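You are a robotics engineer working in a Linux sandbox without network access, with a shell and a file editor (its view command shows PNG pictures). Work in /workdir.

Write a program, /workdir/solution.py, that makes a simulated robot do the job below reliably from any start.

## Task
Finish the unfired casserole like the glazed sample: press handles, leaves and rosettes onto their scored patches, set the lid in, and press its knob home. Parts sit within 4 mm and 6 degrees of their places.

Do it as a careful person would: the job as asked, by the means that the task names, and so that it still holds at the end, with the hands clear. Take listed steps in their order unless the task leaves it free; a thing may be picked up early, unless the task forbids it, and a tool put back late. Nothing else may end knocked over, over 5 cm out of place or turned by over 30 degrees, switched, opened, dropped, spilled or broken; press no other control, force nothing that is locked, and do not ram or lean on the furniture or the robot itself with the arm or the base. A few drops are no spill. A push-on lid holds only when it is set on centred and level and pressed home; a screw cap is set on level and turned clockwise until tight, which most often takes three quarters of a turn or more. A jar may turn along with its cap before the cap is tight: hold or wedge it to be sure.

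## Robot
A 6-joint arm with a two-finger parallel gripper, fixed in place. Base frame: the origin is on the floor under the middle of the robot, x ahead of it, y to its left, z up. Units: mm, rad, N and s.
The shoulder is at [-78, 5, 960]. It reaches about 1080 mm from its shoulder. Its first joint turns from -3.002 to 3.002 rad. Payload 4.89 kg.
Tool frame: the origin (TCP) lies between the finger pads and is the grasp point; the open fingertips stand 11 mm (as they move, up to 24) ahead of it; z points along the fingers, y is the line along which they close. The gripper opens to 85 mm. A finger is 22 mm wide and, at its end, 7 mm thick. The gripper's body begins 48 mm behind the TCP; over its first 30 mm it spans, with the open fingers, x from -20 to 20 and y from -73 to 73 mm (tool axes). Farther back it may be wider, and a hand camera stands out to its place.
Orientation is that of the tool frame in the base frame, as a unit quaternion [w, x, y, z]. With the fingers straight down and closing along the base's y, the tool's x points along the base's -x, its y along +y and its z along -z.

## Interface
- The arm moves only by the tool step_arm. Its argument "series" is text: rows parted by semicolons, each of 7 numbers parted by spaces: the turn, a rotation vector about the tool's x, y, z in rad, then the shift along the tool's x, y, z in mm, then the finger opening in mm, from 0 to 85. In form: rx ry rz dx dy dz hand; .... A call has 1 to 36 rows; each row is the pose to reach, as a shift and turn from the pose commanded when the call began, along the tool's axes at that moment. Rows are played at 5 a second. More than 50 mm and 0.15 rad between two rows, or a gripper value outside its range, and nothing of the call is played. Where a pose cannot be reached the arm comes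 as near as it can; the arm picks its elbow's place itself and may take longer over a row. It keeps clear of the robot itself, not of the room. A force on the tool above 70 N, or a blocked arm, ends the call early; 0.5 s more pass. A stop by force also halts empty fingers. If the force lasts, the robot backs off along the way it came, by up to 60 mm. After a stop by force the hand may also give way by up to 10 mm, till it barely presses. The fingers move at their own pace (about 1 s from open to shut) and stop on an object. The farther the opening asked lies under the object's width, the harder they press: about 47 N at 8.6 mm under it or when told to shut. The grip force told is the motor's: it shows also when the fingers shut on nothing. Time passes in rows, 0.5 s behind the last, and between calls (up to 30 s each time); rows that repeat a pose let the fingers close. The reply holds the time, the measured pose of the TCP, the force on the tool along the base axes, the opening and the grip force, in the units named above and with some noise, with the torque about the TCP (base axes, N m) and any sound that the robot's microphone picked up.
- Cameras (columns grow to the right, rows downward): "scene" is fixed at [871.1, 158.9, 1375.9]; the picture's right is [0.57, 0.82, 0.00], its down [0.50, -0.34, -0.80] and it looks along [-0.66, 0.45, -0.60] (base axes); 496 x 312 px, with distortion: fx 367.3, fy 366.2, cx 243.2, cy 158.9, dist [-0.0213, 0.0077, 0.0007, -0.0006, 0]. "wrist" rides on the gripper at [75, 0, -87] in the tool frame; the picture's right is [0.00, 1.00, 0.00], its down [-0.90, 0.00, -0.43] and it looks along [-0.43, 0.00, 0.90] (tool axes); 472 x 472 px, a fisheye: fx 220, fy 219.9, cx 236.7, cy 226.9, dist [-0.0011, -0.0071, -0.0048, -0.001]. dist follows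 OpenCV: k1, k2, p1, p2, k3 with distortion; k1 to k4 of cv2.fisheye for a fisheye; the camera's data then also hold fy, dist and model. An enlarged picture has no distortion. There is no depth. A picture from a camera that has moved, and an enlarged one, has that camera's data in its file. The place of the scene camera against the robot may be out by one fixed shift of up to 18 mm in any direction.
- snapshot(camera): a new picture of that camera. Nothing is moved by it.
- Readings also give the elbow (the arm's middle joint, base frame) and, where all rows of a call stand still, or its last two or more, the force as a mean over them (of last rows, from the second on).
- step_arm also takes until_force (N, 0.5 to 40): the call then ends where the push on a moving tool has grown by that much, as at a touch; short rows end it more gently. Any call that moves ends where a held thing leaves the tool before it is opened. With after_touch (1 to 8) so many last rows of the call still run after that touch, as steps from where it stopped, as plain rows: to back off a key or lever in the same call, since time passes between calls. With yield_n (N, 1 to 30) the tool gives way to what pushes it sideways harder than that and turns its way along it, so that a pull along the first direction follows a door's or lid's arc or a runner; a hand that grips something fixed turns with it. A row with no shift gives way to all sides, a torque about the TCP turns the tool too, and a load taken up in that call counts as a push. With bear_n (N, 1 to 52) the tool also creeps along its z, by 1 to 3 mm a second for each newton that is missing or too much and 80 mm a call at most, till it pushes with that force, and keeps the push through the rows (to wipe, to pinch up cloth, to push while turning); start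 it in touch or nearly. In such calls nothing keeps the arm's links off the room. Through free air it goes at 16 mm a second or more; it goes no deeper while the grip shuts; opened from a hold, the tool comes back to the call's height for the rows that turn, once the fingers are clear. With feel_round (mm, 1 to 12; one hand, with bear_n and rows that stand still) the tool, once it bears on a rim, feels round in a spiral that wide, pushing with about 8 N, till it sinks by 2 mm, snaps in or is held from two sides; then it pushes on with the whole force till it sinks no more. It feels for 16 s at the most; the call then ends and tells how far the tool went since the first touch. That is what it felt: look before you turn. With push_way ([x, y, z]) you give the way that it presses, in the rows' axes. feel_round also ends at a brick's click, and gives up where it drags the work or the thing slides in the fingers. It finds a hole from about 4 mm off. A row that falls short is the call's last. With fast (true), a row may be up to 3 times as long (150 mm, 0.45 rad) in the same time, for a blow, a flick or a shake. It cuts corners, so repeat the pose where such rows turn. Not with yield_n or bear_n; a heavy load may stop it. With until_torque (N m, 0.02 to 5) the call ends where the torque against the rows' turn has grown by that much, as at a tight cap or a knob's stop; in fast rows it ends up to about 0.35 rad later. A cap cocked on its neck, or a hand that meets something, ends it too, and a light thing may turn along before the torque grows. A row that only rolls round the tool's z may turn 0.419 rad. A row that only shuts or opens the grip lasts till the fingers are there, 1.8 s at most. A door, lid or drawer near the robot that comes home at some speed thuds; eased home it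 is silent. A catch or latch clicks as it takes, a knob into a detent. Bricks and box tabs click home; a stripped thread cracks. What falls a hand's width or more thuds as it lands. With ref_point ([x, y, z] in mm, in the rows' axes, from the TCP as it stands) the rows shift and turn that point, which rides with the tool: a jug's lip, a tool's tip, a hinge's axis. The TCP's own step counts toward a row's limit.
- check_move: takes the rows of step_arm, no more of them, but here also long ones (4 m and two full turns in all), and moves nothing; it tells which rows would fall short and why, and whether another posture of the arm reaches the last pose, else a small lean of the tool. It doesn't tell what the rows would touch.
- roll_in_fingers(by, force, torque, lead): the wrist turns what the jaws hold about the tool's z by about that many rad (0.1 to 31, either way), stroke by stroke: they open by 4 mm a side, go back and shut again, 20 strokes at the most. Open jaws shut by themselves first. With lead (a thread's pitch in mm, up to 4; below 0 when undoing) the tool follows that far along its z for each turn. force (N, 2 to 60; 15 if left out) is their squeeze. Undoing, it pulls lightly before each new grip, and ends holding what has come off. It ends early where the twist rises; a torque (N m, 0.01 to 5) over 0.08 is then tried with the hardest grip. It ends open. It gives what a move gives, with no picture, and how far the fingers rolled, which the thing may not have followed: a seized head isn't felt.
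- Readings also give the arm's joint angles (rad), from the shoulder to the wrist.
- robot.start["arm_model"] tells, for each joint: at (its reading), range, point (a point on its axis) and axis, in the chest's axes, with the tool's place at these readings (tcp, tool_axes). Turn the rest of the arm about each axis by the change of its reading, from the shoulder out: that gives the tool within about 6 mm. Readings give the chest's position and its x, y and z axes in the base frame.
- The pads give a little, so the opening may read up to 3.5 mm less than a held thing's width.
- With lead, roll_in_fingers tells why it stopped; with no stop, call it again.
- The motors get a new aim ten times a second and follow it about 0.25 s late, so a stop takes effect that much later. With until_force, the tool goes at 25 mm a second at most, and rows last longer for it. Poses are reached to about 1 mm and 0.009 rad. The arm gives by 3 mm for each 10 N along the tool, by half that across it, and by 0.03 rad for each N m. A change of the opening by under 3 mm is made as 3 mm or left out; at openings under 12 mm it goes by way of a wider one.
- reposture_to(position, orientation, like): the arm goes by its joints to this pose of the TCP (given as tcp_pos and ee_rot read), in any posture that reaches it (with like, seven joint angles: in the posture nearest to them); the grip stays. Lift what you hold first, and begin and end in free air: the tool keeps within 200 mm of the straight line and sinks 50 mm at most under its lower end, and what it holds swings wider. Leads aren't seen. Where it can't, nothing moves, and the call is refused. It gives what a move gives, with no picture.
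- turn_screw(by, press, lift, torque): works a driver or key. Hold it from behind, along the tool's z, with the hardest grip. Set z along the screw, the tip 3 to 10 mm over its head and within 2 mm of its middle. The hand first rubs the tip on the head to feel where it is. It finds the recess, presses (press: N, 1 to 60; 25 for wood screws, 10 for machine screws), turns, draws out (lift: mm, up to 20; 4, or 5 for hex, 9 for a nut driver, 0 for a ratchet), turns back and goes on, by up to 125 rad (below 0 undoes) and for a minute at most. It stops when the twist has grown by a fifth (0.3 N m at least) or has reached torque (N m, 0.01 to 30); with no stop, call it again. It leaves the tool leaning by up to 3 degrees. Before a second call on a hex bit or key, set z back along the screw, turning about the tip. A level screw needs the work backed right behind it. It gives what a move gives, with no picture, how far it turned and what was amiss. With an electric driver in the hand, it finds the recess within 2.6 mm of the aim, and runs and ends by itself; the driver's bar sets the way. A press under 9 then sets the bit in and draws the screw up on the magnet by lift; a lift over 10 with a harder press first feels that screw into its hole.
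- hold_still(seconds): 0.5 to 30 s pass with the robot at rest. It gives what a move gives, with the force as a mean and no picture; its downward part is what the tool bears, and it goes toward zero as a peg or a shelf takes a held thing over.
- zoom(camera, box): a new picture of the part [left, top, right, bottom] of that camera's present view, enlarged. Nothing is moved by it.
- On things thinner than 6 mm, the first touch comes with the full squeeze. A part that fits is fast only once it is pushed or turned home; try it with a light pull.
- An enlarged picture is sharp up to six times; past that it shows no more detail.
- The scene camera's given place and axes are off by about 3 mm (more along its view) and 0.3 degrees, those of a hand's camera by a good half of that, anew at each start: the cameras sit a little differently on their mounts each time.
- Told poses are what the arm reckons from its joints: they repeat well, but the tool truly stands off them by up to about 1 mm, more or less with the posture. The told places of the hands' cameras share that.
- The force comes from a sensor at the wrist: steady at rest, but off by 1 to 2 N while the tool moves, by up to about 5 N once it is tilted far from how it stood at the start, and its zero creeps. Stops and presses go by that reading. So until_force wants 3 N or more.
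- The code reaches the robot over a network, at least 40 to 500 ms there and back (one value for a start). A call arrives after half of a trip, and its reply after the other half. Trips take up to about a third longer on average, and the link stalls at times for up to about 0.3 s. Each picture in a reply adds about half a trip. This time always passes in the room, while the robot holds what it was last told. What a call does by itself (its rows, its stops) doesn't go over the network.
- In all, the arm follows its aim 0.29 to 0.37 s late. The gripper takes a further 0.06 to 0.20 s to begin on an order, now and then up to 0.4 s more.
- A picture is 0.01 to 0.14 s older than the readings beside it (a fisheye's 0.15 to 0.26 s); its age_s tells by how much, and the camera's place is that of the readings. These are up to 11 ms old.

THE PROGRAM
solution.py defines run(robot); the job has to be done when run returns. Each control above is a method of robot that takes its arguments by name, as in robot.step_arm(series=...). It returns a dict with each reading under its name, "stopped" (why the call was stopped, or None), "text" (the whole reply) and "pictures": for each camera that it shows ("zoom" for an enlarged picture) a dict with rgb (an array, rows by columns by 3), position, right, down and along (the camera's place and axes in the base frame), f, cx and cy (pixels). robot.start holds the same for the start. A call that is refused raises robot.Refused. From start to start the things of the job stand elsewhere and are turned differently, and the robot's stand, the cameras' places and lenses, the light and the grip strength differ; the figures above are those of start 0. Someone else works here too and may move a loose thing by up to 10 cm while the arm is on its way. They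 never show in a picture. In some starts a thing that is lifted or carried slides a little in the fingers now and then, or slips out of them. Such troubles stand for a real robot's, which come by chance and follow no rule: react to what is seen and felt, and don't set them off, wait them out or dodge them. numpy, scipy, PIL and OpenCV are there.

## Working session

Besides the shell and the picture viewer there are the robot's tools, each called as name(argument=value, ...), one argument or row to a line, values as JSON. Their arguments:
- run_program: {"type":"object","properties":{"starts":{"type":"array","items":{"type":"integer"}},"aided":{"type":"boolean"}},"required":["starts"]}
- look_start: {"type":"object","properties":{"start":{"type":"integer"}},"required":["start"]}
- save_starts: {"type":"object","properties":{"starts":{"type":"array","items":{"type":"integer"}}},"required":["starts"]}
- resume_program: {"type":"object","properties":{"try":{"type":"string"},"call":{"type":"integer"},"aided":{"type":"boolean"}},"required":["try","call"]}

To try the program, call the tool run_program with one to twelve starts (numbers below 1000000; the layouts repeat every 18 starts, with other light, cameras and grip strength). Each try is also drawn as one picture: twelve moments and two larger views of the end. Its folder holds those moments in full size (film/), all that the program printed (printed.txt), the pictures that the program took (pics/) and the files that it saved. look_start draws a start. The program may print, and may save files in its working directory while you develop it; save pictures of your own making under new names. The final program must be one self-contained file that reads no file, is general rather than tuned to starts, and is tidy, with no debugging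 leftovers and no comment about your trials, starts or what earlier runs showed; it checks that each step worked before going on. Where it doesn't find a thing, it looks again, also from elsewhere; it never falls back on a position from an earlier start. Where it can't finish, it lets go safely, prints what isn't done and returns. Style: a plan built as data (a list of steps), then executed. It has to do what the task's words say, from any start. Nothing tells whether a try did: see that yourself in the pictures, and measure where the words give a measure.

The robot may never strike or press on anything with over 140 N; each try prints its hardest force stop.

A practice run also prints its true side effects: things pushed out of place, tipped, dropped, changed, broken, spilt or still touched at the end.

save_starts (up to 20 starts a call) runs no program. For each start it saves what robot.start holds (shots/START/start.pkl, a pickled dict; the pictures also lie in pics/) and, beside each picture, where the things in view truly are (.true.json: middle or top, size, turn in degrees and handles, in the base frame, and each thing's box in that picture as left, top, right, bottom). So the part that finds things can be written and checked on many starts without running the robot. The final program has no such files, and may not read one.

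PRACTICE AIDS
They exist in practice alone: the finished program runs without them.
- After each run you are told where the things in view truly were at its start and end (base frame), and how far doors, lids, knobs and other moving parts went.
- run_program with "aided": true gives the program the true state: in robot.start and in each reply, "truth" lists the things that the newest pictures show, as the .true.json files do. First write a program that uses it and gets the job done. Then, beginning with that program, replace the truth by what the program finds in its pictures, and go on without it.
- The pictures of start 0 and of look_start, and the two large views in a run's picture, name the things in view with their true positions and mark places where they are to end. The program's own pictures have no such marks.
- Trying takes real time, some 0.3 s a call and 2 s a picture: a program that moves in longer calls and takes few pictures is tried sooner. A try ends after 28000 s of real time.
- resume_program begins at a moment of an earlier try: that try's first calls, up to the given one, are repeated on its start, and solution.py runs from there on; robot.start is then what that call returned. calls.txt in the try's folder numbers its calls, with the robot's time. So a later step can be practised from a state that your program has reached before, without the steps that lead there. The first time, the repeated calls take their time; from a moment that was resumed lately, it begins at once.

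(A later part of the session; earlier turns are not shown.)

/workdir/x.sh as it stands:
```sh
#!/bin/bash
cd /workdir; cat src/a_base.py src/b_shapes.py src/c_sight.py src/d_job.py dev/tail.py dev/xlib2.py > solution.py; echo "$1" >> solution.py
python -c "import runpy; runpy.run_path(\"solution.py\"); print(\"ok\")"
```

resume_program(
  try="097_start82",
  call=231,
)

```text
start 82: the program ran to its end; ended at 840 s after 121 calls; force stops 0; side effects: none; picture: runs/100_start82/film.png
truly, at the start (base frame, mm): loop handle middle [555.0, 568.0, 780.0], turned 41.0 degrees; loop handle middle [607.0, 508.0, 780.0], turned 41.0 degrees; clay leaf middle [494.0, 516.0, 769.0], turned -49.0 degrees; clay leaf middle [546.0, 455.0, 769.0], turned -49.0 degrees; clay rosette middle [434.0, 464.0, 769.0], turned -49.0 degrees; clay rosette middle [486.0, 403.0, 769.0], turned -49.0 degrees; knobless lid middle [301.0, 934.0, 757.0], turned 103.0 degrees; clay knob middle [143.0, 748.0, 754.0], turned -154.0 degrees
truly, at the end (base frame, mm): loop handle middle [314.0, 745.0, 844.0], turned 45.0 degrees; loop handle middle [452.0, 604.0, 843.0], turned 45.0 degrees; clay leaf middle [397.0, 586.0, 836.0], turned -171.0 degrees; clay rosette middle [302.0, 634.0, 836.0], turned 27.0 degrees; clay rosette middle [342.0, 594.0, 836.0], turned 63.0 degrees; knobless lid middle [543.0, 480.0, 784.0], turned -175.0 degrees; clay knob middle [143.0, 748.0, 754.0], turned -154.0 degrees; slate slab middle [520.0, 486.0, 752.0], turned -49.0 degrees; unfired casserole middle [383.0, 675.0, 803.0], turned -45.0 degrees; red tape gun middle [704.0, 342.0, 769.0], turned 55.0 degrees
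truly, parts that move: brown carton left bottom flap turns from 90 (shut) to 0 (open) degrees: 0 at the start, 0 to 0 on the way, 0 at the end; brown carton left wall turns from 90 (shut) to 0 (open) degrees: 2 at the start, 2 to 2 on the way, 2 at the end; brown carton front bottom flap turns from 90 (shut) to 0 (open) degrees: 0 at the start, 0 to 0 on the way, 0 at the end; brown carton left top flap turns from 90 (shut) to 0 (open) degrees: 0 at the start, 0 to 0 on the way, 0 at the end; brown carton front top flap turns from 90 (shut) to 0 (open) degrees: 0 at the start, 0 to 0 on the way, 0 at the end
set the lid in: the arm was stopped: stopped in row 1: the arm was blocked; the commanded pose is now the measured one #22 c40
set the lid in: the lid is not in the fingers #37 c75
set the lid in: it met nothing where it was to touch #52 c111
FAILED set the lid in #52 c119
```

```bash
cd /workdir && cut -c1-130 runs/100_start82/notes.txt | grep -v check | sed -n 5,30p
```

```text
   locate lid 312.3,941.6,757.6 154.5 0.90 1.00,0.89,0.80 #21 c32
   regrasp 427.0 50.3 lean 0.00 68.0 w 11.0 tip 47.2 room 32.8 #22 c34
   width 11.6 20.9 #22 c39
set the lid in: the arm was stopped: stopped in row 1: the arm was blocked; the commanded pose is now the measured one #22 c40
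   locate lid 310.6,946.1,757.0 154.5 0.93 1.00,0.90,0.89 #36 c65
   regrasp 437.0 110.3 lean 0.00 68.0 w 11.0 tip 47.1 room 32.1 #37 c67
   width 11.6 20.2 #37 c72
set the lid in: the lid is not in the fingers #37 c75
      heard: thud #37 c77
   locate lid 541.6,479.2,783.0 154.4 1.00 1.00,1.00,1.00 #51 c98
   regrasp 334.0 51.5 lean 47.9 -68.0 w 11.0 tip 42.6 room 34.2 #52 c100
   width 15.3 27.5 #52 c105
set the lid in: it met nothing where it was to touch #52 c111
FAILED set the lid in #52 c119
```

```bash
cd /workdir && ls runs/100_start82/film; awk '$1>=36 && $1<=42 || $1>=70 && $1<=77 || $1>=100 && $1<=113 || ($1>=267 && $1<=273) || ($1>=301 && $1<=308) || ($1>=331 && $1<=344)' runs/100_start82/calls.txt | cut -c1-60 | tail -29 | paste -sd' ' | sed 's/ s step_arm/;/g'
```

```text
00_483s.png
01_488s.png
02_516s.png
03_544s.png
04_577s.png
05_610s.png
06_646s.png
07_684s.png
08_727s.png
09_767s.png
10_808s.png
11_840s.png
267 566.1 s zoom 268 577.0; 269 578.4; 270 584.6; 271 589.6; 272 592.0; 273 592.7; 301 658.6; 302 660.2; 303 666.6; 304 671.5; 305 673.7; 306 675.9; 307 684.0; 308 691.8; 331 736.3 s zoom 332 747.8; 333 747.9 s zoom 334 758.8; 335 761.2; 336 767.2; 337 771.9; 338 774.3; 339 777.2; 340 785.2; 341 791.6; 342 799.3; 343 800.7; 344 805.7;
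```

View /workdir/runs/100_start82/film.png

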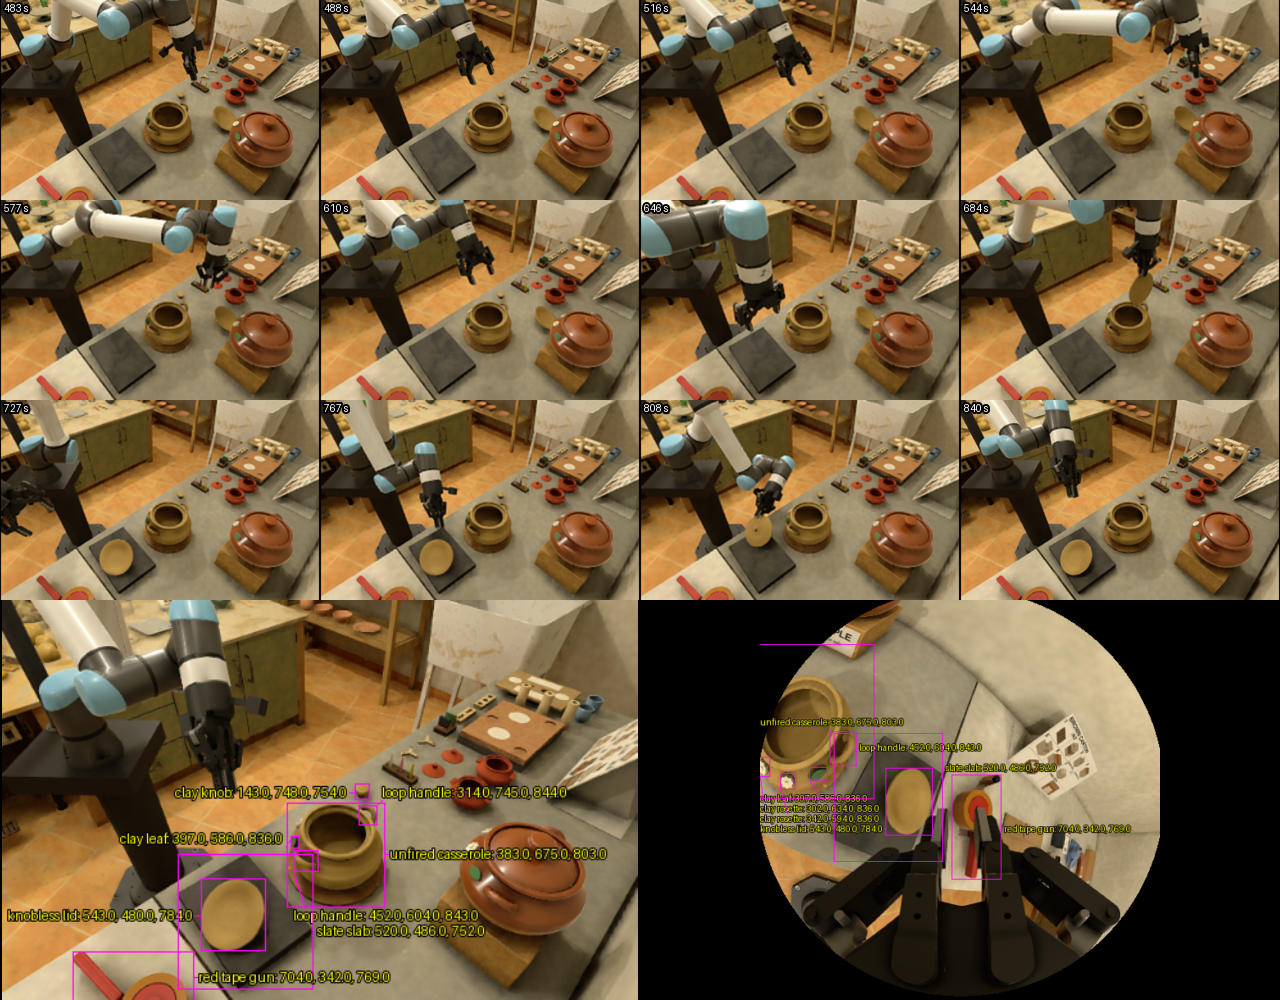

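```bash
cd /workdir && ./x.sh 'def body(j):
    a = j.arm; a.hand = 8
    def rep(s):
        (c, yaw, tilt), = truth(j, "knobless"); j.eye.zoom(apply(a.tool, 70 * UP), 90)
        _print(s, "w", a.width, a.squeeze, "mid in tool", apply(inv(a.tool), c).round(1), "tilt", tilt, "up in tool", a.tool[2, :3].round(2), "F", a.force.round(1))
    a.still(3); rep("lifted")
    T = frame(a.aim[:3, 3] + 70 * UP, -UP, np.cross(UP, a.aim[:3, 1])); a.move(T, step=15); a.still(3); rep("straight")
    a.still(6, 0); rep("full grip")
    s = np.sign(apply(inv(a.tool), truth(j, "knobless")[0][0])[1])
    for d in (25, 50, -25, -50):
        a.move(T @ pose(turn=(rad(d), 0, 0))); a.still(3); rep(d)
'
```

```text
ok
```

resume_program(
  try="100_start82",
  call=339,
  aided=true,
)

```text
start 82: the program ran to its end; ended at 815 s after 30 calls; force stops 0; side effects: none; picture: runs/101_start82/film.png
truly, at the start (base frame, mm): loop handle middle [555.0, 568.0, 780.0], turned 41.0 degrees; loop handle middle [607.0, 508.0, 780.0], turned 41.0 degrees; clay leaf middle [494.0, 516.0, 769.0], turned -49.0 degrees; clay leaf middle [546.0, 455.0, 769.0], turned -49.0 degrees; clay rosette middle [434.0, 464.0, 769.0], turned -49.0 degrees; clay rosette middle [486.0, 403.0, 769.0], turned -49.0 degrees; knobless lid middle [301.0, 934.0, 757.0], turned 103.0 degrees; clay knob middle [143.0, 748.0, 754.0], turned -154.0 degrees
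truly, at the end (base frame, mm): loop handle middle [314.0, 745.0, 844.0], turned 45.0 degrees; loop handle middle [452.0, 604.0, 843.0], turned 45.0 degrees; clay leaf middle [397.0, 586.0, 836.0], turned -171.0 degrees; knobless lid middle [538.0, 468.0, 784.0], turned 129.0 degrees; clay knob middle [143.0, 748.0, 754.0], turned -154.0 degrees; slate slab middle [520.0, 486.0, 752.0], turned -49.0 degrees; unfired casserole middle [383.0, 675.0, 803.0], turned -45.0 degrees; red tape gun middle [704.0, 342.0, 769.0], turned 55.0 degrees
lifted w 7.1 0.0 mid in tool [-57.6 -13.8 128.7] tilt 154 up in tool [ 0.39  0.63 -0.67] F [0.9 0.  0.9]
straight w 7.1 0.1 mid in tool [ 13.6  77.9 188. ] tilt 154 up in tool [ 0.  0. -1.] F [-0.9  1.  -0.3]
full grip w 0.0 28.6 mid in tool [ 13.5  78.  188. ] tilt 154 up in tool [ 0.  0. -1.] F [-0.8  1.  -0.3]
25 w 0.0 28.2 mid in tool [ 14.4 148.9 138.7] tilt 154 up in tool [-0.   -0.42 -0.91] F [-1.5  1.   0.4]
50 w 0.0 28.9 mid in tool [ 13.5 193.5  61.4] tilt 154 up in tool [ 0.   -0.76 -0.65] F [-2.1  1.   0.8]
-25 w 0.0 28.3 mid in tool [ 14.3  -8.5 203.2] tilt 154 up in tool [ 0.    0.42 -0.91] F [-0.1  1.1  0.4]
-50 w 0.0 28.5 mid in tool [ 14.1 -94.6 180. ] tilt 154 up in tool [-0.    0.77 -0.64] F [0.7 1.1 0.3]
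```

```bash
cd /workdir && python tmp/sh.py 101_start82:1-3 3 400 raw
```

```text
(no output)
```

```bash
cd /workdir && ./build.sh final && wc -l solution.py && awk 'length>120' solution.py | head; cat build.sh; cat src/a_base.py
```

```text
1446 solution.py
1446 solution.py
#!/bin/bash
# build.sh dev | final
cd /workdir
if [ "$1" = final ]; then cat src/a_base.py src/b_shapes.py src/c_sight.py src/d_job.py | grep -v '#D$' > solution.py
else cat src/a_base.py src/b_shapes.py src/c_sight.py src/d_job.py dev/tail.py > solution.py; fi
python -c "import ast;ast.parse(open('solution.py').read())" && wc -l solution.py
"""Finish the unfired casserole: press on handles, leaves and rosettes, set the lid in, press its knob home.

Lengths are in mm, angles in rad unless said otherwise, and poses are 4 x 4 matrices in the base frame.
"""
from contextlib import suppress
from dataclasses import dataclass, replace
from itertools import islice, product

import cv2
import numpy as np
from scipy import ndimage
from scipy.spatial.transform import Rotation

# ---------------------------------------------------------------- geometry

UP = np.array([0.0, 0.0, 1.0])
inv = np.linalg.inv
norm = np.linalg.norm
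rad = np.radians


def unit(v):
    v = np.asarray(v, float)
    return v / norm(v, axis=-1, keepdims=True)


def level(angle):
    """Level unit vector(s) with this bearing."""
    return np.stack([np.cos(angle), np.sin(angle), np.zeros_like(angle, float)], -1)


def bearing(v):
    return np.arctan2(v[1], v[0])


def wrap(angle, period=2 * np.pi):
    return (angle + period / 2) % period - period / 2


def pose(place=(0, 0, 0), turn=(0, 0, 0)):
    T = np.eye(4)
    T[:3, :3], T[:3, 3] = Rotation.from_rotvec(turn).as_matrix(), place
    return T


def frame(place, z, x):
    """The pose at place with this z axis, and its x axis as near to x as can be."""
    z = unit(z)
    y = unit(np.cross(z, x))
    T = pose(place)
    T[:3, :3] = np.column_stack([np.cross(y, z), y, z])
    return T


def moved(T, shift):
    return pose(shift) @ T


def at_height(T, z):
    return moved(T, UP * (z - T[2, 3]))


def apply(T, points):
    return np.asarray(points) @ T[:3, :3].T + T[:3, 3]


def lowest(T, points):
    return apply(T, points)[:, 2].min()


def turn_of(T):
    return Rotation.from_matrix(T[:3, :3]).as_rotvec()


# ---------------------------------------------------------------- arm

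BENCH = 740
CLEAR_HEIGHT = BENCH + 315
LINK_RADIUS = 62


class Trouble(Exception):
    """A step did not work out; it may be tried again."""


class Slipped(Trouble):
    """The held thing has left the fingers."""


class OutOfReach(Trouble):
    """The arm cannot get to a pose."""


class Lost(Trouble):
    """A thing is nowhere to be seen."""


class Arm:
    """Moves the tool through poses, and knows which poses it can reach."""

    def __init__(self, robot):
        self.robot = robot
        start, model = robot.start, robot.start["arm_model"]
        chest = pose(start["chest position"])
        chest[:3, :3] = np.transpose(start["chest axes"])
        self.joints = [i for i, axis in enumerate(model["axis"]) if norm(axis) > 0.5]
        self.zero = np.array(model["at"])[self.joints]
        self.limits = np.array(model["range"])[self.joints]
        self.points = apply(chest, model["point"])[self.joints]
        self.axes = unit(np.array(model["axis"])[self.joints] @ chest[:3, :3].T)
        self.home = chest @ frame(model["tcp"], model["tool_axes"][2], model["tool_axes"][0])
        self.read(start)
        self.aim, self.hand, self.rest = self.tool, 85.0, self.force

    def read(self, reply):
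        w, x, y, z = reply["ee_rot"]
        self.tool = pose(reply["tcp_pos"], Rotation.from_quat([x, y, z, w]).as_rotvec())
        self.angles = np.array(reply["joint angles"])[self.joints]
        self.force = np.array(reply.get("mean force", reply["force"]))
        self.width, self.squeeze = reply["grip_width"], reply["finger_force"]

    def outward(self, place):
        """The level direction from the robot to a place."""
        return level(bearing(place - self.points[0]))

    def forward(self, angles):
        """The tool's pose at these joint angles, and the joints' axes and places."""
        T, axes, points = np.eye(4), [], []
        for axis, point, angle in zip(self.axes, self.points, angles - self.zero):
            axes.append(T[:3, :3] @ axis)
            points.append(apply(T, point))
            T = T @ pose(point, axis * angle) @ pose(-point)
        return T @ self.home, np.array(axes), np.array(points)

    def solve(self, goal, spare=0.02):
        """Joint angles for a pose in the arm's present posture, with some roll of the wrist to spare; or None."""
        angles = self.angles.copy()
        for _ in range(50):
            T, axes, points = self.forward(angles)
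            error = np.r_[goal[:3, 3] - T[:3, 3], 300 * turn_of(goal @ inv(T))]
            if norm(error) < 0.3:
                angles[-1] = wrap(angles[-1])
                return angles if abs(angles[-1]) < self.limits[-1, 1] - spare else None
            jacobian = np.hstack([np.cross(axes, T[:3, 3] - points), 300 * axes]).T
            step = np.linalg.solve(jacobian.T @ jacobian + 25 * np.eye(6), jacobian.T @ error)
            angles += step / max(1, abs(step).max() / 0.35)
            angles[:-1] = np.clip(angles[:-1], *self.limits[:-1].T)
        return None

    def reaches(self, *goals, spare=15):
        """Whether all these poses can be reached, with some reach to spare."""
        return all(self.solve(moved(T, self.outward(T[:3, 3]) * extra), 0.3) is not None
                   for T in goals for extra in (spare, 0))

    def links(self, goal):
        """Points along the middle of the forearm and the wrist, with the tool at a pose that it reaches."""
        points = self.forward(self.solve(goal))[2]
        return np.linspace(points[2:-1], points[3:], 15).reshape(-1, 3)

    def play(self, poses, hand=None, **options):
        """One step_arm call through these poses, with one opening or one for each; gives its reply."""
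        openings = np.broadcast_to(self.hand if hand is None else hand, len(poses))
        steps = [inv(self.aim) @ T for T in poses]
        rows = (" ".join(f"{v:.4f}" for v in (*turn_of(S), *S[:3, 3], opening)) for S, opening in zip(steps, openings))
        reply = self.robot.step_arm(series=";".join(rows), **options)
        self.read(reply)
        self.aim, self.hand = self.tool if reply["stopped"] or "bear_n" in options else poses[-1], openings[-1]
        if "left the tool" in (reply["stopped"] or ""):
            raise Slipped("it slipped out of the fingers")
        return reply

    def still(self, rows=4, hand=None, **options):
        return self.play([self.aim] * rows, hand, **options)

    def path(self, goals, step):
        """Rows along straight lines through the goals; wide turns go the way that the joints allow."""
        rows, last, angles = [], self.aim, self.angles
        for goal in goals:
            turn = turn_of(inv(last) @ goal)
            count = int(np.ceil(max(norm(goal[:3, 3] - last[:3, 3]) / step, norm(turn) / 0.12, 1)))
            ends = self.solve(goal)
            if ends is None and count > 4:
                raise OutOfReach("a pose is out of reach")
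            ends = angles if ends is None else ends
            by_joints = abs(ends - angles).max() > 0.4
            if by_joints:
                count = max(count, int(np.ceil(abs(ends - angles).sum() / 0.1)))
            for share in np.arange(1, count) / count:
                T = self.forward(angles + (ends - angles) * share)[0] if by_joints else last @ pose(turn=turn * share)
                T[:3, 3] = last[:3, 3] + (goal[:3, 3] - last[:3, 3]) * share
                rows.append(T)
            rows.append(goal)
            last, angles = goal, ends
        return rows

    def move(self, *goals, hand=None, step=40, touch=None):
        """Go through the goals. With touch (N) it stops at a contact, and tells whether there was one."""
        rows = self.path(goals, step) + [goals[-1]]
        options = {"until_force": touch} if touch else {}
        for first in range(0, len(rows), 36):
            stopped = self.play(rows[first:first + 36], hand, **options)["stopped"]
            if stopped and touch:
                return True
            if stopped:
                raise Trouble(f"the arm was stopped: {stopped}")
        miss = self.tool[:3, 3] - self.aim[:3, 3]
        if norm(miss) > 6:
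            self.aim = self.tool
            raise OutOfReach("the arm fell short")
        self.aim = moved(self.aim, miss / 2)
        return False

    def travel(self, goal, hand=None):
        """Go to a pose by way of a height that clears everything on the bench."""
        self.move(self.above(self.aim), self.above(goal), goal, hand=hand)

    def above(self, T):
        """A pose over T at the travelling height, drawn in toward the robot as far as its reach demands."""
        raised = at_height(T, max(T[2, 3], CLEAR_HEIGHT))
        options = (moved(raised, -pull * self.outward(T[:3, 3])) for pull in range(0, 200, 20))
        return next((option for option in options if self.reaches(option, spare=5)), T)

    def withdraw(self, shift, hand=None, step=15):
        """Take the opened fingers off a thing, which may be told as the thing leaving them."""
        goal = moved(self.aim, shift)
        with suppress(OutOfReach):
            try:
                self.move(goal, hand=hand, step=step)
            except Slipped:
                self.move(goal, step=step)

    def feel(self, way, depth, force, step):
        """Go this way, by depth at most, till the tool bears lightly on something; gives the pose of the touch."""
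        self.still(3)
        self.rest, goal = self.force, moved(self.aim, way * depth)
        while self.move(goal, step=step, touch=force):
            touch = self.aim
            self.play([moved(touch, way)] * 3)
            if self.push(way) > 1:
                return touch
            if (goal - self.aim)[:3, 3] @ way < 0:
                break
        raise Trouble("it met nothing where it was to touch")

    def push(self, way):
        """How much harder the tool pushes this way than before it last felt for something."""
        return (self.rest - self.force) @ way

    def bear(self, way, force):
        """Creep on from a touch, by a few mm at most, till the tool pushes with this force."""
        for _ in range(6):
            if self.push(way) < force:
                self.play([moved(self.aim, way / 2)] * 3)
```

```bash
cd /workdir && cat src/b_shapes.py
```

```text
# ---------------------------------------------------------------- shapes


class Shape:
    """A solid given by its signed distance function. Its origin is the middle of its foot."""

    def __init__(self, distance, radius, height, shell=1.5, tries=300000):
        self.distance, self.radius, self.height = distance, radius, height
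        low, high = np.array([-radius, -radius, 0]) - shell, np.array([radius, radius, height]) + shell
        cloud = np.random.default_rng(0).uniform(low, high, (tries, 3))
        cloud = cloud[abs(distance(cloud) - 0.6 * shell) < 0.4 * shell]
        for _ in range(2):
            slope = np.stack([distance(cloud + d) - distance(cloud - d) for d in 0.1 * np.eye(3)], -1) / 0.2
            self.normals = unit(slope + 1e-9)
            self.points = cloud - self.normals * (distance(cloud) / (norm(slope, axis=1) + 1e-9))[:, None]
            cloud = self.points + self.normals * shell / 2

    def hides(self, points, eye):
        """Which points lie behind the solid, seen from eye."""
        rays = unit(eye - points)
        middle = ((UP * self.height / 2 - points) * rays).sum(1, keepdims=True)
        first = np.maximum(middle - self.radius, 0)
        steps = first + np.linspace(0.1, 1, 24) ** 1.5 * np.maximum(middle + self.radius - first, 0)
        return self.distance(points[:, None] + rays[:, None] * steps[..., None]).min(1) < -0.3

    def grazed(self, eye):
        """Points where the line of sight grazes the solid, the truest first, and their outward directions."""
        slant = abs(np.einsum("ij,ij->i", self.normals, unit(self.points - eye)))
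        chosen = np.flatnonzero(slant < 0.1)
        chosen = chosen[np.argsort(slant[chosen])]
        return self.points[chosen], self.normals[chosen]

    def outline(self, eye, spacing):
        """The grazed points that can be seen from eye, thinned out to this spacing."""
        points, normals = self.grazed(eye)
        cells = np.floor(unit(points - eye) * norm(eye) / spacing) @ (1, 1e4, 1e8)
        chosen = np.unique(cells, return_index=True)[1]
        chosen = chosen[~self.hides(points[chosen], eye)]
        return points[chosen], normals[chosen]

    def resting(self, degrees):
        """Its pose on a level top when it is tipped sideways by so much, with its top toward x."""
        T = pose(turn=(0, rad(degrees), 0)) @ pose(-UP * self.height / 2, UP * np.pi / 2)
        return moved(T, -UP * apply(T, self.points)[:, 2].min())


def turned(profile, swell=lambda angle: 1):
    """Distance function of a profile (radius, height) swept round z; swell scales the radius by the bearing."""
    corners = np.array(profile, float)
    corners = np.vstack([corners, corners[::-1] * (-1, 1)])
    r, z = np.arange(0, corners[:, 0].max() + 8, 0.25), np.arange(-8, corners[:, 1].max() + 8, 0.25)
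    grid = np.stack(np.meshgrid(r, z, indexing="ij"), -1)
    table, inside = np.full(grid.shape[:2], np.inf), np.zeros(grid.shape[:2], bool)
    for a, b in zip(corners, np.roll(corners, 1, 0)):
        share = np.clip((grid - a) @ (b - a) / ((b - a) @ (b - a)), 0, 1)
        table = np.minimum(table, norm(grid - a - share[..., None] * (b - a), axis=-1))
        if a[1] != b[1]:
            crossing = a[0] + (z - a[1]) * (b[0] - a[0]) / (b[1] - a[1])
            inside ^= ((a[1] > z) != (b[1] > z)) & (r[:, None] < crossing)
    table[inside] *= -1

    def distance(p):
        radius = np.hypot(p[..., 0], p[..., 1]) / swell(np.arctan2(p[..., 1], p[..., 0]))
        beyond = np.hypot(np.maximum(radius - r[-1], 0), p[..., 2] - np.clip(p[..., 2], z[0], z[-1]))
        return ndimage.map_coordinates(table, [4 * radius, 4 * (p[..., 2] - z[0])], order=1, mode="nearest") + beyond
    return distance


HANDLE_FOOT = turned([(8.1, 0), (8, 1.5), (5.8, 9.5)])


def handle_distance(p):
    x, y, z = abs(p[..., 0]), p[..., 1], p[..., 2] - 3.5
    arch = np.sqrt((np.hypot(x, np.maximum(z, 0)) - 21.2) ** 2 + y ** 2 + np.minimum(z, 0) ** 2) - 5.8
    return np.minimum(np.maximum(arch, -p[..., 2]), HANDLE_FOOT(np.stack([x - 21.2, y, p[..., 2]], -1)))


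def leaf_swell(angle):
    across = 10.2 * abs(np.sin(angle))
    return (np.hypot(across, 15.55) - across) / 8.4


def rosette_swell(angle):
    return 0.92 + 0.08 * np.cos(8 * angle)


def slab_distance(p):
    beyond = abs(p - UP * 12.5) - (83, 118, 10.5)
    return norm(np.maximum(beyond, 0), axis=-1) + np.minimum(beyond.max(-1), 0) - 2


# A patch on the pot's shoulder; and for each patch its bearing in degrees, its half length and its half width.
SEAT = frame((87.3, 0, 93.3), (np.sin(rad(46)), 0, np.cos(rad(46))), (0, 1, 0))
PATCHES = {90: (33.4, 12), -90: (33.4, 12), 54: (17.6, 9.8), -54: (17.6, 9.8), 18: (13.5, 13.5), -18: (13.5, 13.5)}


def seat_on(pot, degrees):
    """The pose of a scored patch: z stands out of the pot's shoulder, x runs round the pot."""
    return pot @ pose(turn=UP * rad(degrees)) @ SEAT


class Pot(Shape):
    """The casserole on its bat. Its x axis points between the two round patches."""

    def __init__(self):
        profile = [(108, 0), (110.2, 2.3), (110.2, 8.2), (68, 8.2), (80, 21), (87.4, 31), (94.3, 43), (99.4, 57),
                   (100.3, 65), (99.3, 76), (97.5, 80), (86.3, 92.3), (76, 102), (72, 112), (74, 117.6), (77.1, 118.9),
                   (78.4, 122), (77.1, 125.1), (74, 126.4), (71, 126.2), (69.2, 124), (68.7, 115.5), (59.8, 115),
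                   (60, 110), (90, 75), (92, 55), (62, 15)]
        super().__init__(turned(profile), 110, 126, shell=3, tries=1200000)
        ring = level(np.linspace(0, 2 * np.pi, 120, endpoint=False))
        self.patches = [(seat_on(np.eye(4), degrees), ring * (a, b, 0) - 0.9 * UP, unit(ring * (b, a, 0)))
                        for degrees, (a, b) in PATCHES.items()]

    def grazed(self, eye):
        curves = [(apply(seat, points), normals @ seat[:3, :3].T) for seat, points, normals in self.patches
                  if unit(eye - seat[:3, 3]) @ seat[:3, 2] > 0.3]
        return tuple(map(np.vstack, zip(*curves, super().grazed(eye))))


HANDLE = Shape(handle_distance, 30, 31, tries=600000)
LEAF = Shape(turned([(7.4, 0), (8.4, 1.4), (8.4, 5.9), (7.5, 8.3)], leaf_swell), 17, 8.3, tries=100000)
ROSETTE = Shape(turned([(12.5, 0), (12.5, 5.8), (11.1, 7.6)], rosette_swell), 13, 8, tries=100000)
LID = Shape(turned([(8, 15), (28, 12), (46, 6), (58, 0), (66.5, 0), (66.5, 5.2), (50, 13), (30, 20), (8, 23), (8, 33),
                    (6.5, 35)]), 67, 35, shell=2.5, tries=600000)
KNOB = Shape(turned([(13, 0), (10.8, 2.9), (8.8, 9), (11.8, 12.7), (19.2, 17), (18.9, 23.2), (17.3, 25.6), (8, 28)]),
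             20, 28, tries=150000)
SLAB = Shape(slab_distance, 150, 25, shell=3)
POT = Pot()
POT_HULL = Shape(turned([(110, 0), (110, 8), (99, 76), (78, 125)]), 110, 126, shell=4, tries=100000)

# Lines that show on a leaf, a rosette and a lid that lie face up, and in the mouth of a pot that has no lid.
VEIN = np.linspace((-10, 0, 8.3), (10, 0, 8.3), 40)
BOSS = 4.2 * level(np.linspace(0, 2 * np.pi, 40)) + 7.6 * UP
STUB = 7.5 * level(np.linspace(0, 2 * np.pi, 40)) + 34 * UP
GALLERY = 60 * level(np.linspace(0, 2 * np.pi, 120)) + 115 * UP


def fingertips(opening):
    """How far the fingertips stand ahead of the TCP."""
    return np.interp(opening, (0, 25, 40, 60, 85), (24.3, 24.2, 23, 19.5, 11))


def hand_outline(opening):
    """Points round the gripper, its camera and the wrist in the tool's frame, with a little to spare."""
    backs = np.r_[0:24:4, 24:115:8]
    half_x = np.interp(backs, (32, 44, 105), (11, 20, 23))
    half_y = np.interp(backs, (0, 44, 100, 125), (opening / 2 + 7, opening / 2 + 33, 70, 44))
    inner_y = np.interp(backs, (50, 70), (opening / 2, 20))
    body = [np.column_stack([x * half_x, y, fingertips(opening) - backs])
            for x in (-1, 0, 1) for y in (-half_y, -inner_y, inner_y, half_y)]
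    wrist = [54 * level(rad(np.arange(0, 360, 20))) - back * UP for back in range(92, 280, 20)]
    return np.vstack([*body, *wrist, *product((61, 81, 101), (-20, 0, 20), (-120, -80))])
```

```bash
cd /workdir && cat src/c_sight.py
```

```text
# ---------------------------------------------------------------- sight


def sample(image, pixels):
    """Image values at an array (..., 2) of pixel places; zero outside."""
    count = pixels.size // 2
    places = np.zeros((count // 1024 + 1, 1024, 2), np.float32)
    places.reshape(-1, 2)[:count] = pixels.reshape(-1, 2)
    values = cv2.remap(image, places, None, cv2.INTER_LINEAR).reshape(-1, *image.shape[2:])
    return values[:count].reshape(pixels.shape[:-1] + image.shape[2:])


def blur(image, sigma):
    return cv2.GaussianBlur(image, (0, 0), sigma) if sigma else image


class View:
    """A picture of the hand camera, with the camera's pose and the hand's state."""

    def __init__(self, picture, tool, opening, mount):
        self.picture, self.tool, self.opening = picture, tool, opening
        self.camera = pose(picture["position"] + tool[:3, :3] @ mount)
        self.camera[:3, :3] = np.column_stack([picture["right"], picture["down"], picture["along"]])
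        self.eye = self.camera[:3, 3]
        red, green, blue = np.log(np.moveaxis(picture["rgb"].astype(np.float32), -1, 0) + 12)
        self.colour = np.dstack([green, red - green, green - blue])
        self.fields = {}

    def project(self, points):
        p, c = self.picture, (points - self.eye) @ self.camera[:3, :3]
        side = np.hypot(c[..., 0], c[..., 1]) + 1e-9
        if p.get("model") == "fisheye":
            angle = np.arctan2(side, c[..., 2])
            scale = angle * np.polyval([*p["dist"][::-1], 1], angle ** 2) / side
        else:
            scale = 1 / np.maximum(c[..., 2], 1e-3)
        return c[..., :2] * scale[..., None] * (p["f"], p.get("fy", p["f"])) + (p["cx"], p["cy"])

    def shows(self, points):
        """Which points are in the picture and not behind the gripper."""
        pixels, (rows, columns) = self.project(points), self.colour.shape[:2]
        inside = ((pixels > 4) & (pixels < (columns - 5, rows - 5))).all(-1)
        inside &= unit(points - self.eye) @ self.camera[:3, 2] > 0.45
        eye, ends = apply(inv(self.tool), self.eye), apply(inv(self.tool), points)
        for x in np.linspace(-12, 12, 5):
            share = (eye[0] - x) / np.maximum(eye[0] - ends[..., 0], 1e-3)
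            side = abs(eye[1] + share * (ends[..., 1] - eye[1])) - self.opening / 2
            back = fingertips(self.opening) + 1 - (eye[2] + share * (ends[..., 2] - eye[2]))
            inside &= (share > 1) | (back < 0) | ((back < 55) & ((side < -1) | (side > 10 + 0.7 * back)))
        return inside

    def edges(self, sigma):
        """The field of edges, evened in strength, as the cosine and sine of twice their direction."""
        if not self.fields:
            colour = blur(self.colour * np.float32((1, 2, 1.5)), 1.0)
            dy, dx = np.gradient(colour, axis=(0, 1))
            xx, yy, xy = (dx * dx).sum(-1), (dy * dy).sum(-1), (dx * dy).sum(-1)
            self.fields[0] = np.dstack([xx - yy, 2 * xy]) / (2 * blur(xx + yy, 3) + 0.012 ** 2)[..., None]
        if sigma not in self.fields:
            self.fields[sigma] = blur(self.fields[0], sigma)
        return self.fields[sigma]

    def paint(self, name, bench, shaded=False):
        """How well each pixel has the colour of this name, from 0 to 1, given the colour of the bench."""
        light, red, yellow = np.moveaxis(self.colour - np.float32(bench), -1, 0)
        grey = ramp(yellow, 0.25, 0.12) * ramp(abs(red), 0.22, 0.12)
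        return {"clay": ramp(yellow, 0.08, 0.28) * ramp(red, -0.06, 0.03) * ramp(red, 0.42, 0.3),
                "green": ramp(red, -0.06, -0.22),
                "white": grey if shaded else grey * ramp(light, -0.45, 0.3),
                "slate": grey * ramp(light, -0.25, -0.55) * ramp(light, -1.8, -1.3)}[name]

    def grain(self, place):
        """The size of a pixel at a place, in mm."""
        return norm(place - self.eye) / self.picture["f"]

    def outline(self, shape, T, covers=()):
        """The outline of a shape at pose T as seen here: points (shape's frame), pixels, outward directions."""
        eye = apply(inv(T), self.eye)
        points, normals = shape.outline(eye, 5 * self.grain(T[:3, 3]))
        seen = self.shows(apply(T, points))
        for other, place in covers:
            seen &= ~other.hides(apply(inv(place) @ T, points), apply(inv(place), self.eye))
        points, normals = points[seen], normals[seen]
        pixels = self.project(apply(T, points))
        along = self.project(apply(T, points + 0.1 * np.cross(normals, unit(points - eye)))) - pixels
        outward = self.project(apply(T, points + 0.1 * normals)) - pixels
        across = unit(along[:, ::-1] * (1, -1) + 1e-12)
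        return points, pixels, across * np.sign((across * outward).sum(1))[:, None]


def ramp(values, low, high):
    return np.clip((values - low) / (high - low), 0, 1)


def disc(centre, radius, step):
    """A level grid of places round centre."""
    marks = np.arange(-radius, radius + step / 2, step)
    grid = np.stack(np.meshgrid(marks, marks, [0]), -1).reshape(-1, 3)
    return centre + grid[norm(grid, axis=1) <= radius]


def search(view, shape, paint, stances, places, least=0.2):
    """Scores and poses (a stance at a place) where the paint fills the shape's outline and ends there, best first."""
    middles = places + apply(stances[0], UP * shape.height / 2)
    reach = int(shape.radius / view.grain(places.mean(0))) | 1
    in_sight = view.shows(middles[:, None] + shape.radius / 2 * level(rad([0, 120, 240]))).any(1)
    places = places[in_sight & (sample(cv2.blur(paint, (reach, reach)), view.project(middles)) > 0.12)]
    tiles = np.floor(5 * unit(places - view.eye)) @ (1, 1e2, 1e4)
    scores = np.zeros((len(stances), len(places)))
    for tile in np.unique(tiles):
        here = places[tiles == tile]
        margin = max(1.5, shape.radius / 20, 1.3 * view.grain(here[0]))
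        for row, stance in zip(scores, stances):
            points, normals = shape.outline(apply(inv(stance), view.eye - here.mean(0)), shape.radius / 5)
            inner, outer = (sample(paint, view.project(here[:, None] + apply(stance, points + normals * side)))
                            for side in (-margin, margin))
            row[tiles == tile] = (inner - outer).mean(1)
    best, scores, found = scores.argmax(0), scores.max(0), []
    while scores.max(initial=0) > least and len(found) < 5:
        i = scores.argmax()
        found.append((scores[i], moved(stances[best[i]], places[i])))
        scores[norm(places - places[i], axis=1) < max(13, shape.radius / 3)] = 0
    return found


def bench_colour(view, centre):
    """The commonest colour among the lighter and greyer places round centre."""
    places = disc(centre, 330, 8)
    colours = sample(view.colour, view.project(places[view.shows(places)]))
    colours = colours[colours[:, 0] > np.percentile(colours[:, 0], 35)]
    tint = colours[:, 1] + colours[:, 2]
    colour = np.median(colours[tint < np.percentile(tint, 25) + 0.12], 0)
    for _ in range(3):
        colour = np.median(colours[norm((colours - colour) * (1, 3, 2), axis=1) < 0.25], 0)
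    return colour


def doubled(directions):
    x, y = directions.T
    return np.float32(np.column_stack([x * x - y * y, 2 * x * y]))


def fit(views, shape, guess, spread, covers=(), axes=None):
    """The pose near guess that best lays the shape's outline on the edges in the views.

    spread tells how far the guess may be out, along (mm) and about (degrees) the axes, which default to its own.
    """
    rng, scale = np.random.default_rng(0), np.r_[spread[:3], rad(spread[3:])]
    axes, freedoms = guess if axes is None else axes, np.diag(scale)[scale > 0]

    def placed(change):
        return axes @ pose(*np.split(change @ freedoms, 2)) @ inv(axes) @ guess

    def scorer(view, start, sigma):
        points, pixels, outward = view.outline(shape, placed(start), covers)
        slopes = [100 * (view.project(apply(placed(start + d), points)) - pixels) for d in 0.01 * np.eye(len(start))]
        return lambda changes: np.tensordot(
            sample(view.edges(sigma), pixels + np.tensordot(changes - start, slopes, 1)), doubled(outward))

    best, scatter, count = np.zeros(len(freedoms)), np.eye(len(freedoms)), 2000
    for sigma in (5, 2.5, 1.2, 0):
        scorers = [scorer(view, best, sigma) for view in views]
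        for _ in range(3):
            changes = np.vstack([best, rng.multivariate_normal(best, scatter, count)])
            scores = sum(score(changes) for score in scorers)
            elite = changes[np.argsort(0.01 * max(scores.max(), 1) * (changes ** 2).sum(1) - scores)[:20]]
            best, count = elite[0], 300
            scatter = 0.25 * scatter + (elite - best).T @ (elite - best) / len(elite)
    return placed(best)


def match(view, shape, T, covers=()):
    """The share of the shape's outline that lies on an edge."""
    _, pixels, outward = view.outline(shape, T, covers)
    near = pixels + outward * np.arange(-1, 2)[:, None, None]
    return ((sample(view.edges(0), near) * doubled(outward)).sum(-1).max(0) > 0.4).sum() / max(len(pixels), 20)


def filled(view, shape, T, paint, covers=()):
    """How well the paint fills the shape's outline."""
    _, pixels, outward = view.outline(shape, T, covers)
    return sample(paint, pixels - outward * 2.5 / view.grain(T[:3, 3])).sum() / max(len(pixels), 20)


def marked(view, T, line):
    """Whether a line on the thing at pose T is seen."""
    pixels = view.project(apply(T, line))
    along, shifts = unit(np.gradient(pixels, axis=0)), disc(np.zeros(3), 1.2, 0.2)[:, None, :2] / view.grain(T[:3, 3])
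    view.picture.setdefault("log", {})["mark"] = -(sample(view.edges(1.2), pixels + shifts) * doubled(along)).sum(-1).mean(1).min()  #D
    return (sample(view.edges(1.2), pixels + shifts) * doubled(along)).sum(-1).mean(1).min() < -0.22


def fit_in_gap(view, shape, guess, covers):
    """The pose, shifted level from guess, at which the shape stands out best from the dark gap round it."""
    points, _, outward = view.outline(shape, guess, covers)
    shifts, step = disc(np.zeros(3), 4, 0.2), outward * 0.6 / view.grain(guess[:3, 3])
    pixels, light = view.project(apply(guess, points) + shifts[:, None]), blur(view.colour[..., 0], 1)
    return moved(guess, shifts[(sample(light, pixels - step) - sample(light, pixels + step)).sum(1).argmax()])


def facing(view, pot, spots):
    """The pot, turned so that its scored patches and these spots (a paint and a place on it) lie as in the view."""
    rings = np.array([apply(seat, ring) for seat, ring, _ in POT.patches])

    def misfit(T):
        pixels = view.project(apply(T, rings))
        along = unit(np.roll(pixels, 1, 1) - np.roll(pixels, -1, 1)).reshape(-1, 2)
        painted = sum(sample(paint, view.project(apply(T, place))) for paint, place in spots)
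        return (sample(view.edges(1.2), pixels.reshape(-1, 2)) * doubled(along)).sum() - 60 * painted
    return min((pot @ pose(turn=UP * angle) for angle in rad(np.arange(360))), key=misfit)


class Eye:
    """Takes pictures with the hand camera. mount is how far the camera truly sits from its told place."""

    def __init__(self, robot, arm):
        self.robot, self.arm, self.mount = robot, arm, np.zeros(3)
        self.first = self.view(robot.start["pictures"]["wrist"])

    def view(self, picture):
        LOG.append(dict(picture, tool=self.arm.tool, w=self.arm.width, mount=self.mount, fits=[], tag=tag()))  #D
        picture["log"] = LOG[-1]  #D
        return View(picture, self.arm.tool, self.arm.width, self.mount)

    def whole(self):
        return self.view(self.robot.snapshot(camera="wrist")["pictures"]["wrist"])

    def zoom(self, place, radius):
        """An enlarged picture of what lies within radius of a place."""
        first = self.first
        place = apply(first.tool @ inv(self.arm.tool), place)
        half = np.clip(np.arctan(radius / norm(place - first.eye)) * first.picture["f"], 40, 200)
        middle = np.clip(first.project(place), half, np.array(first.colour.shape[1::-1]) - half)
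        box = np.r_[middle - half, middle + half].astype(int).tolist()
        return self.view(self.robot.zoom(camera="wrist", box=box)["pictures"]["zoom"])

    def stand(self, place, distance, side=UP, x=None):
        """A pose of the tool from which a place is seen from this side, or from as near to it as the arm reaches."""
        outward, offset = self.arm.outward(place), apply(inv(self.first.tool), self.first.eye)
        for lean in np.arange(0, 1, 0.15):
            back = unit(side - lean * outward)
            T = frame(place + back * distance, -back, -outward if x is None else x) @ pose(-offset)
            if self.arm.reaches(T):
                return T
        raise OutOfReach("a place to look from is out of reach")
```

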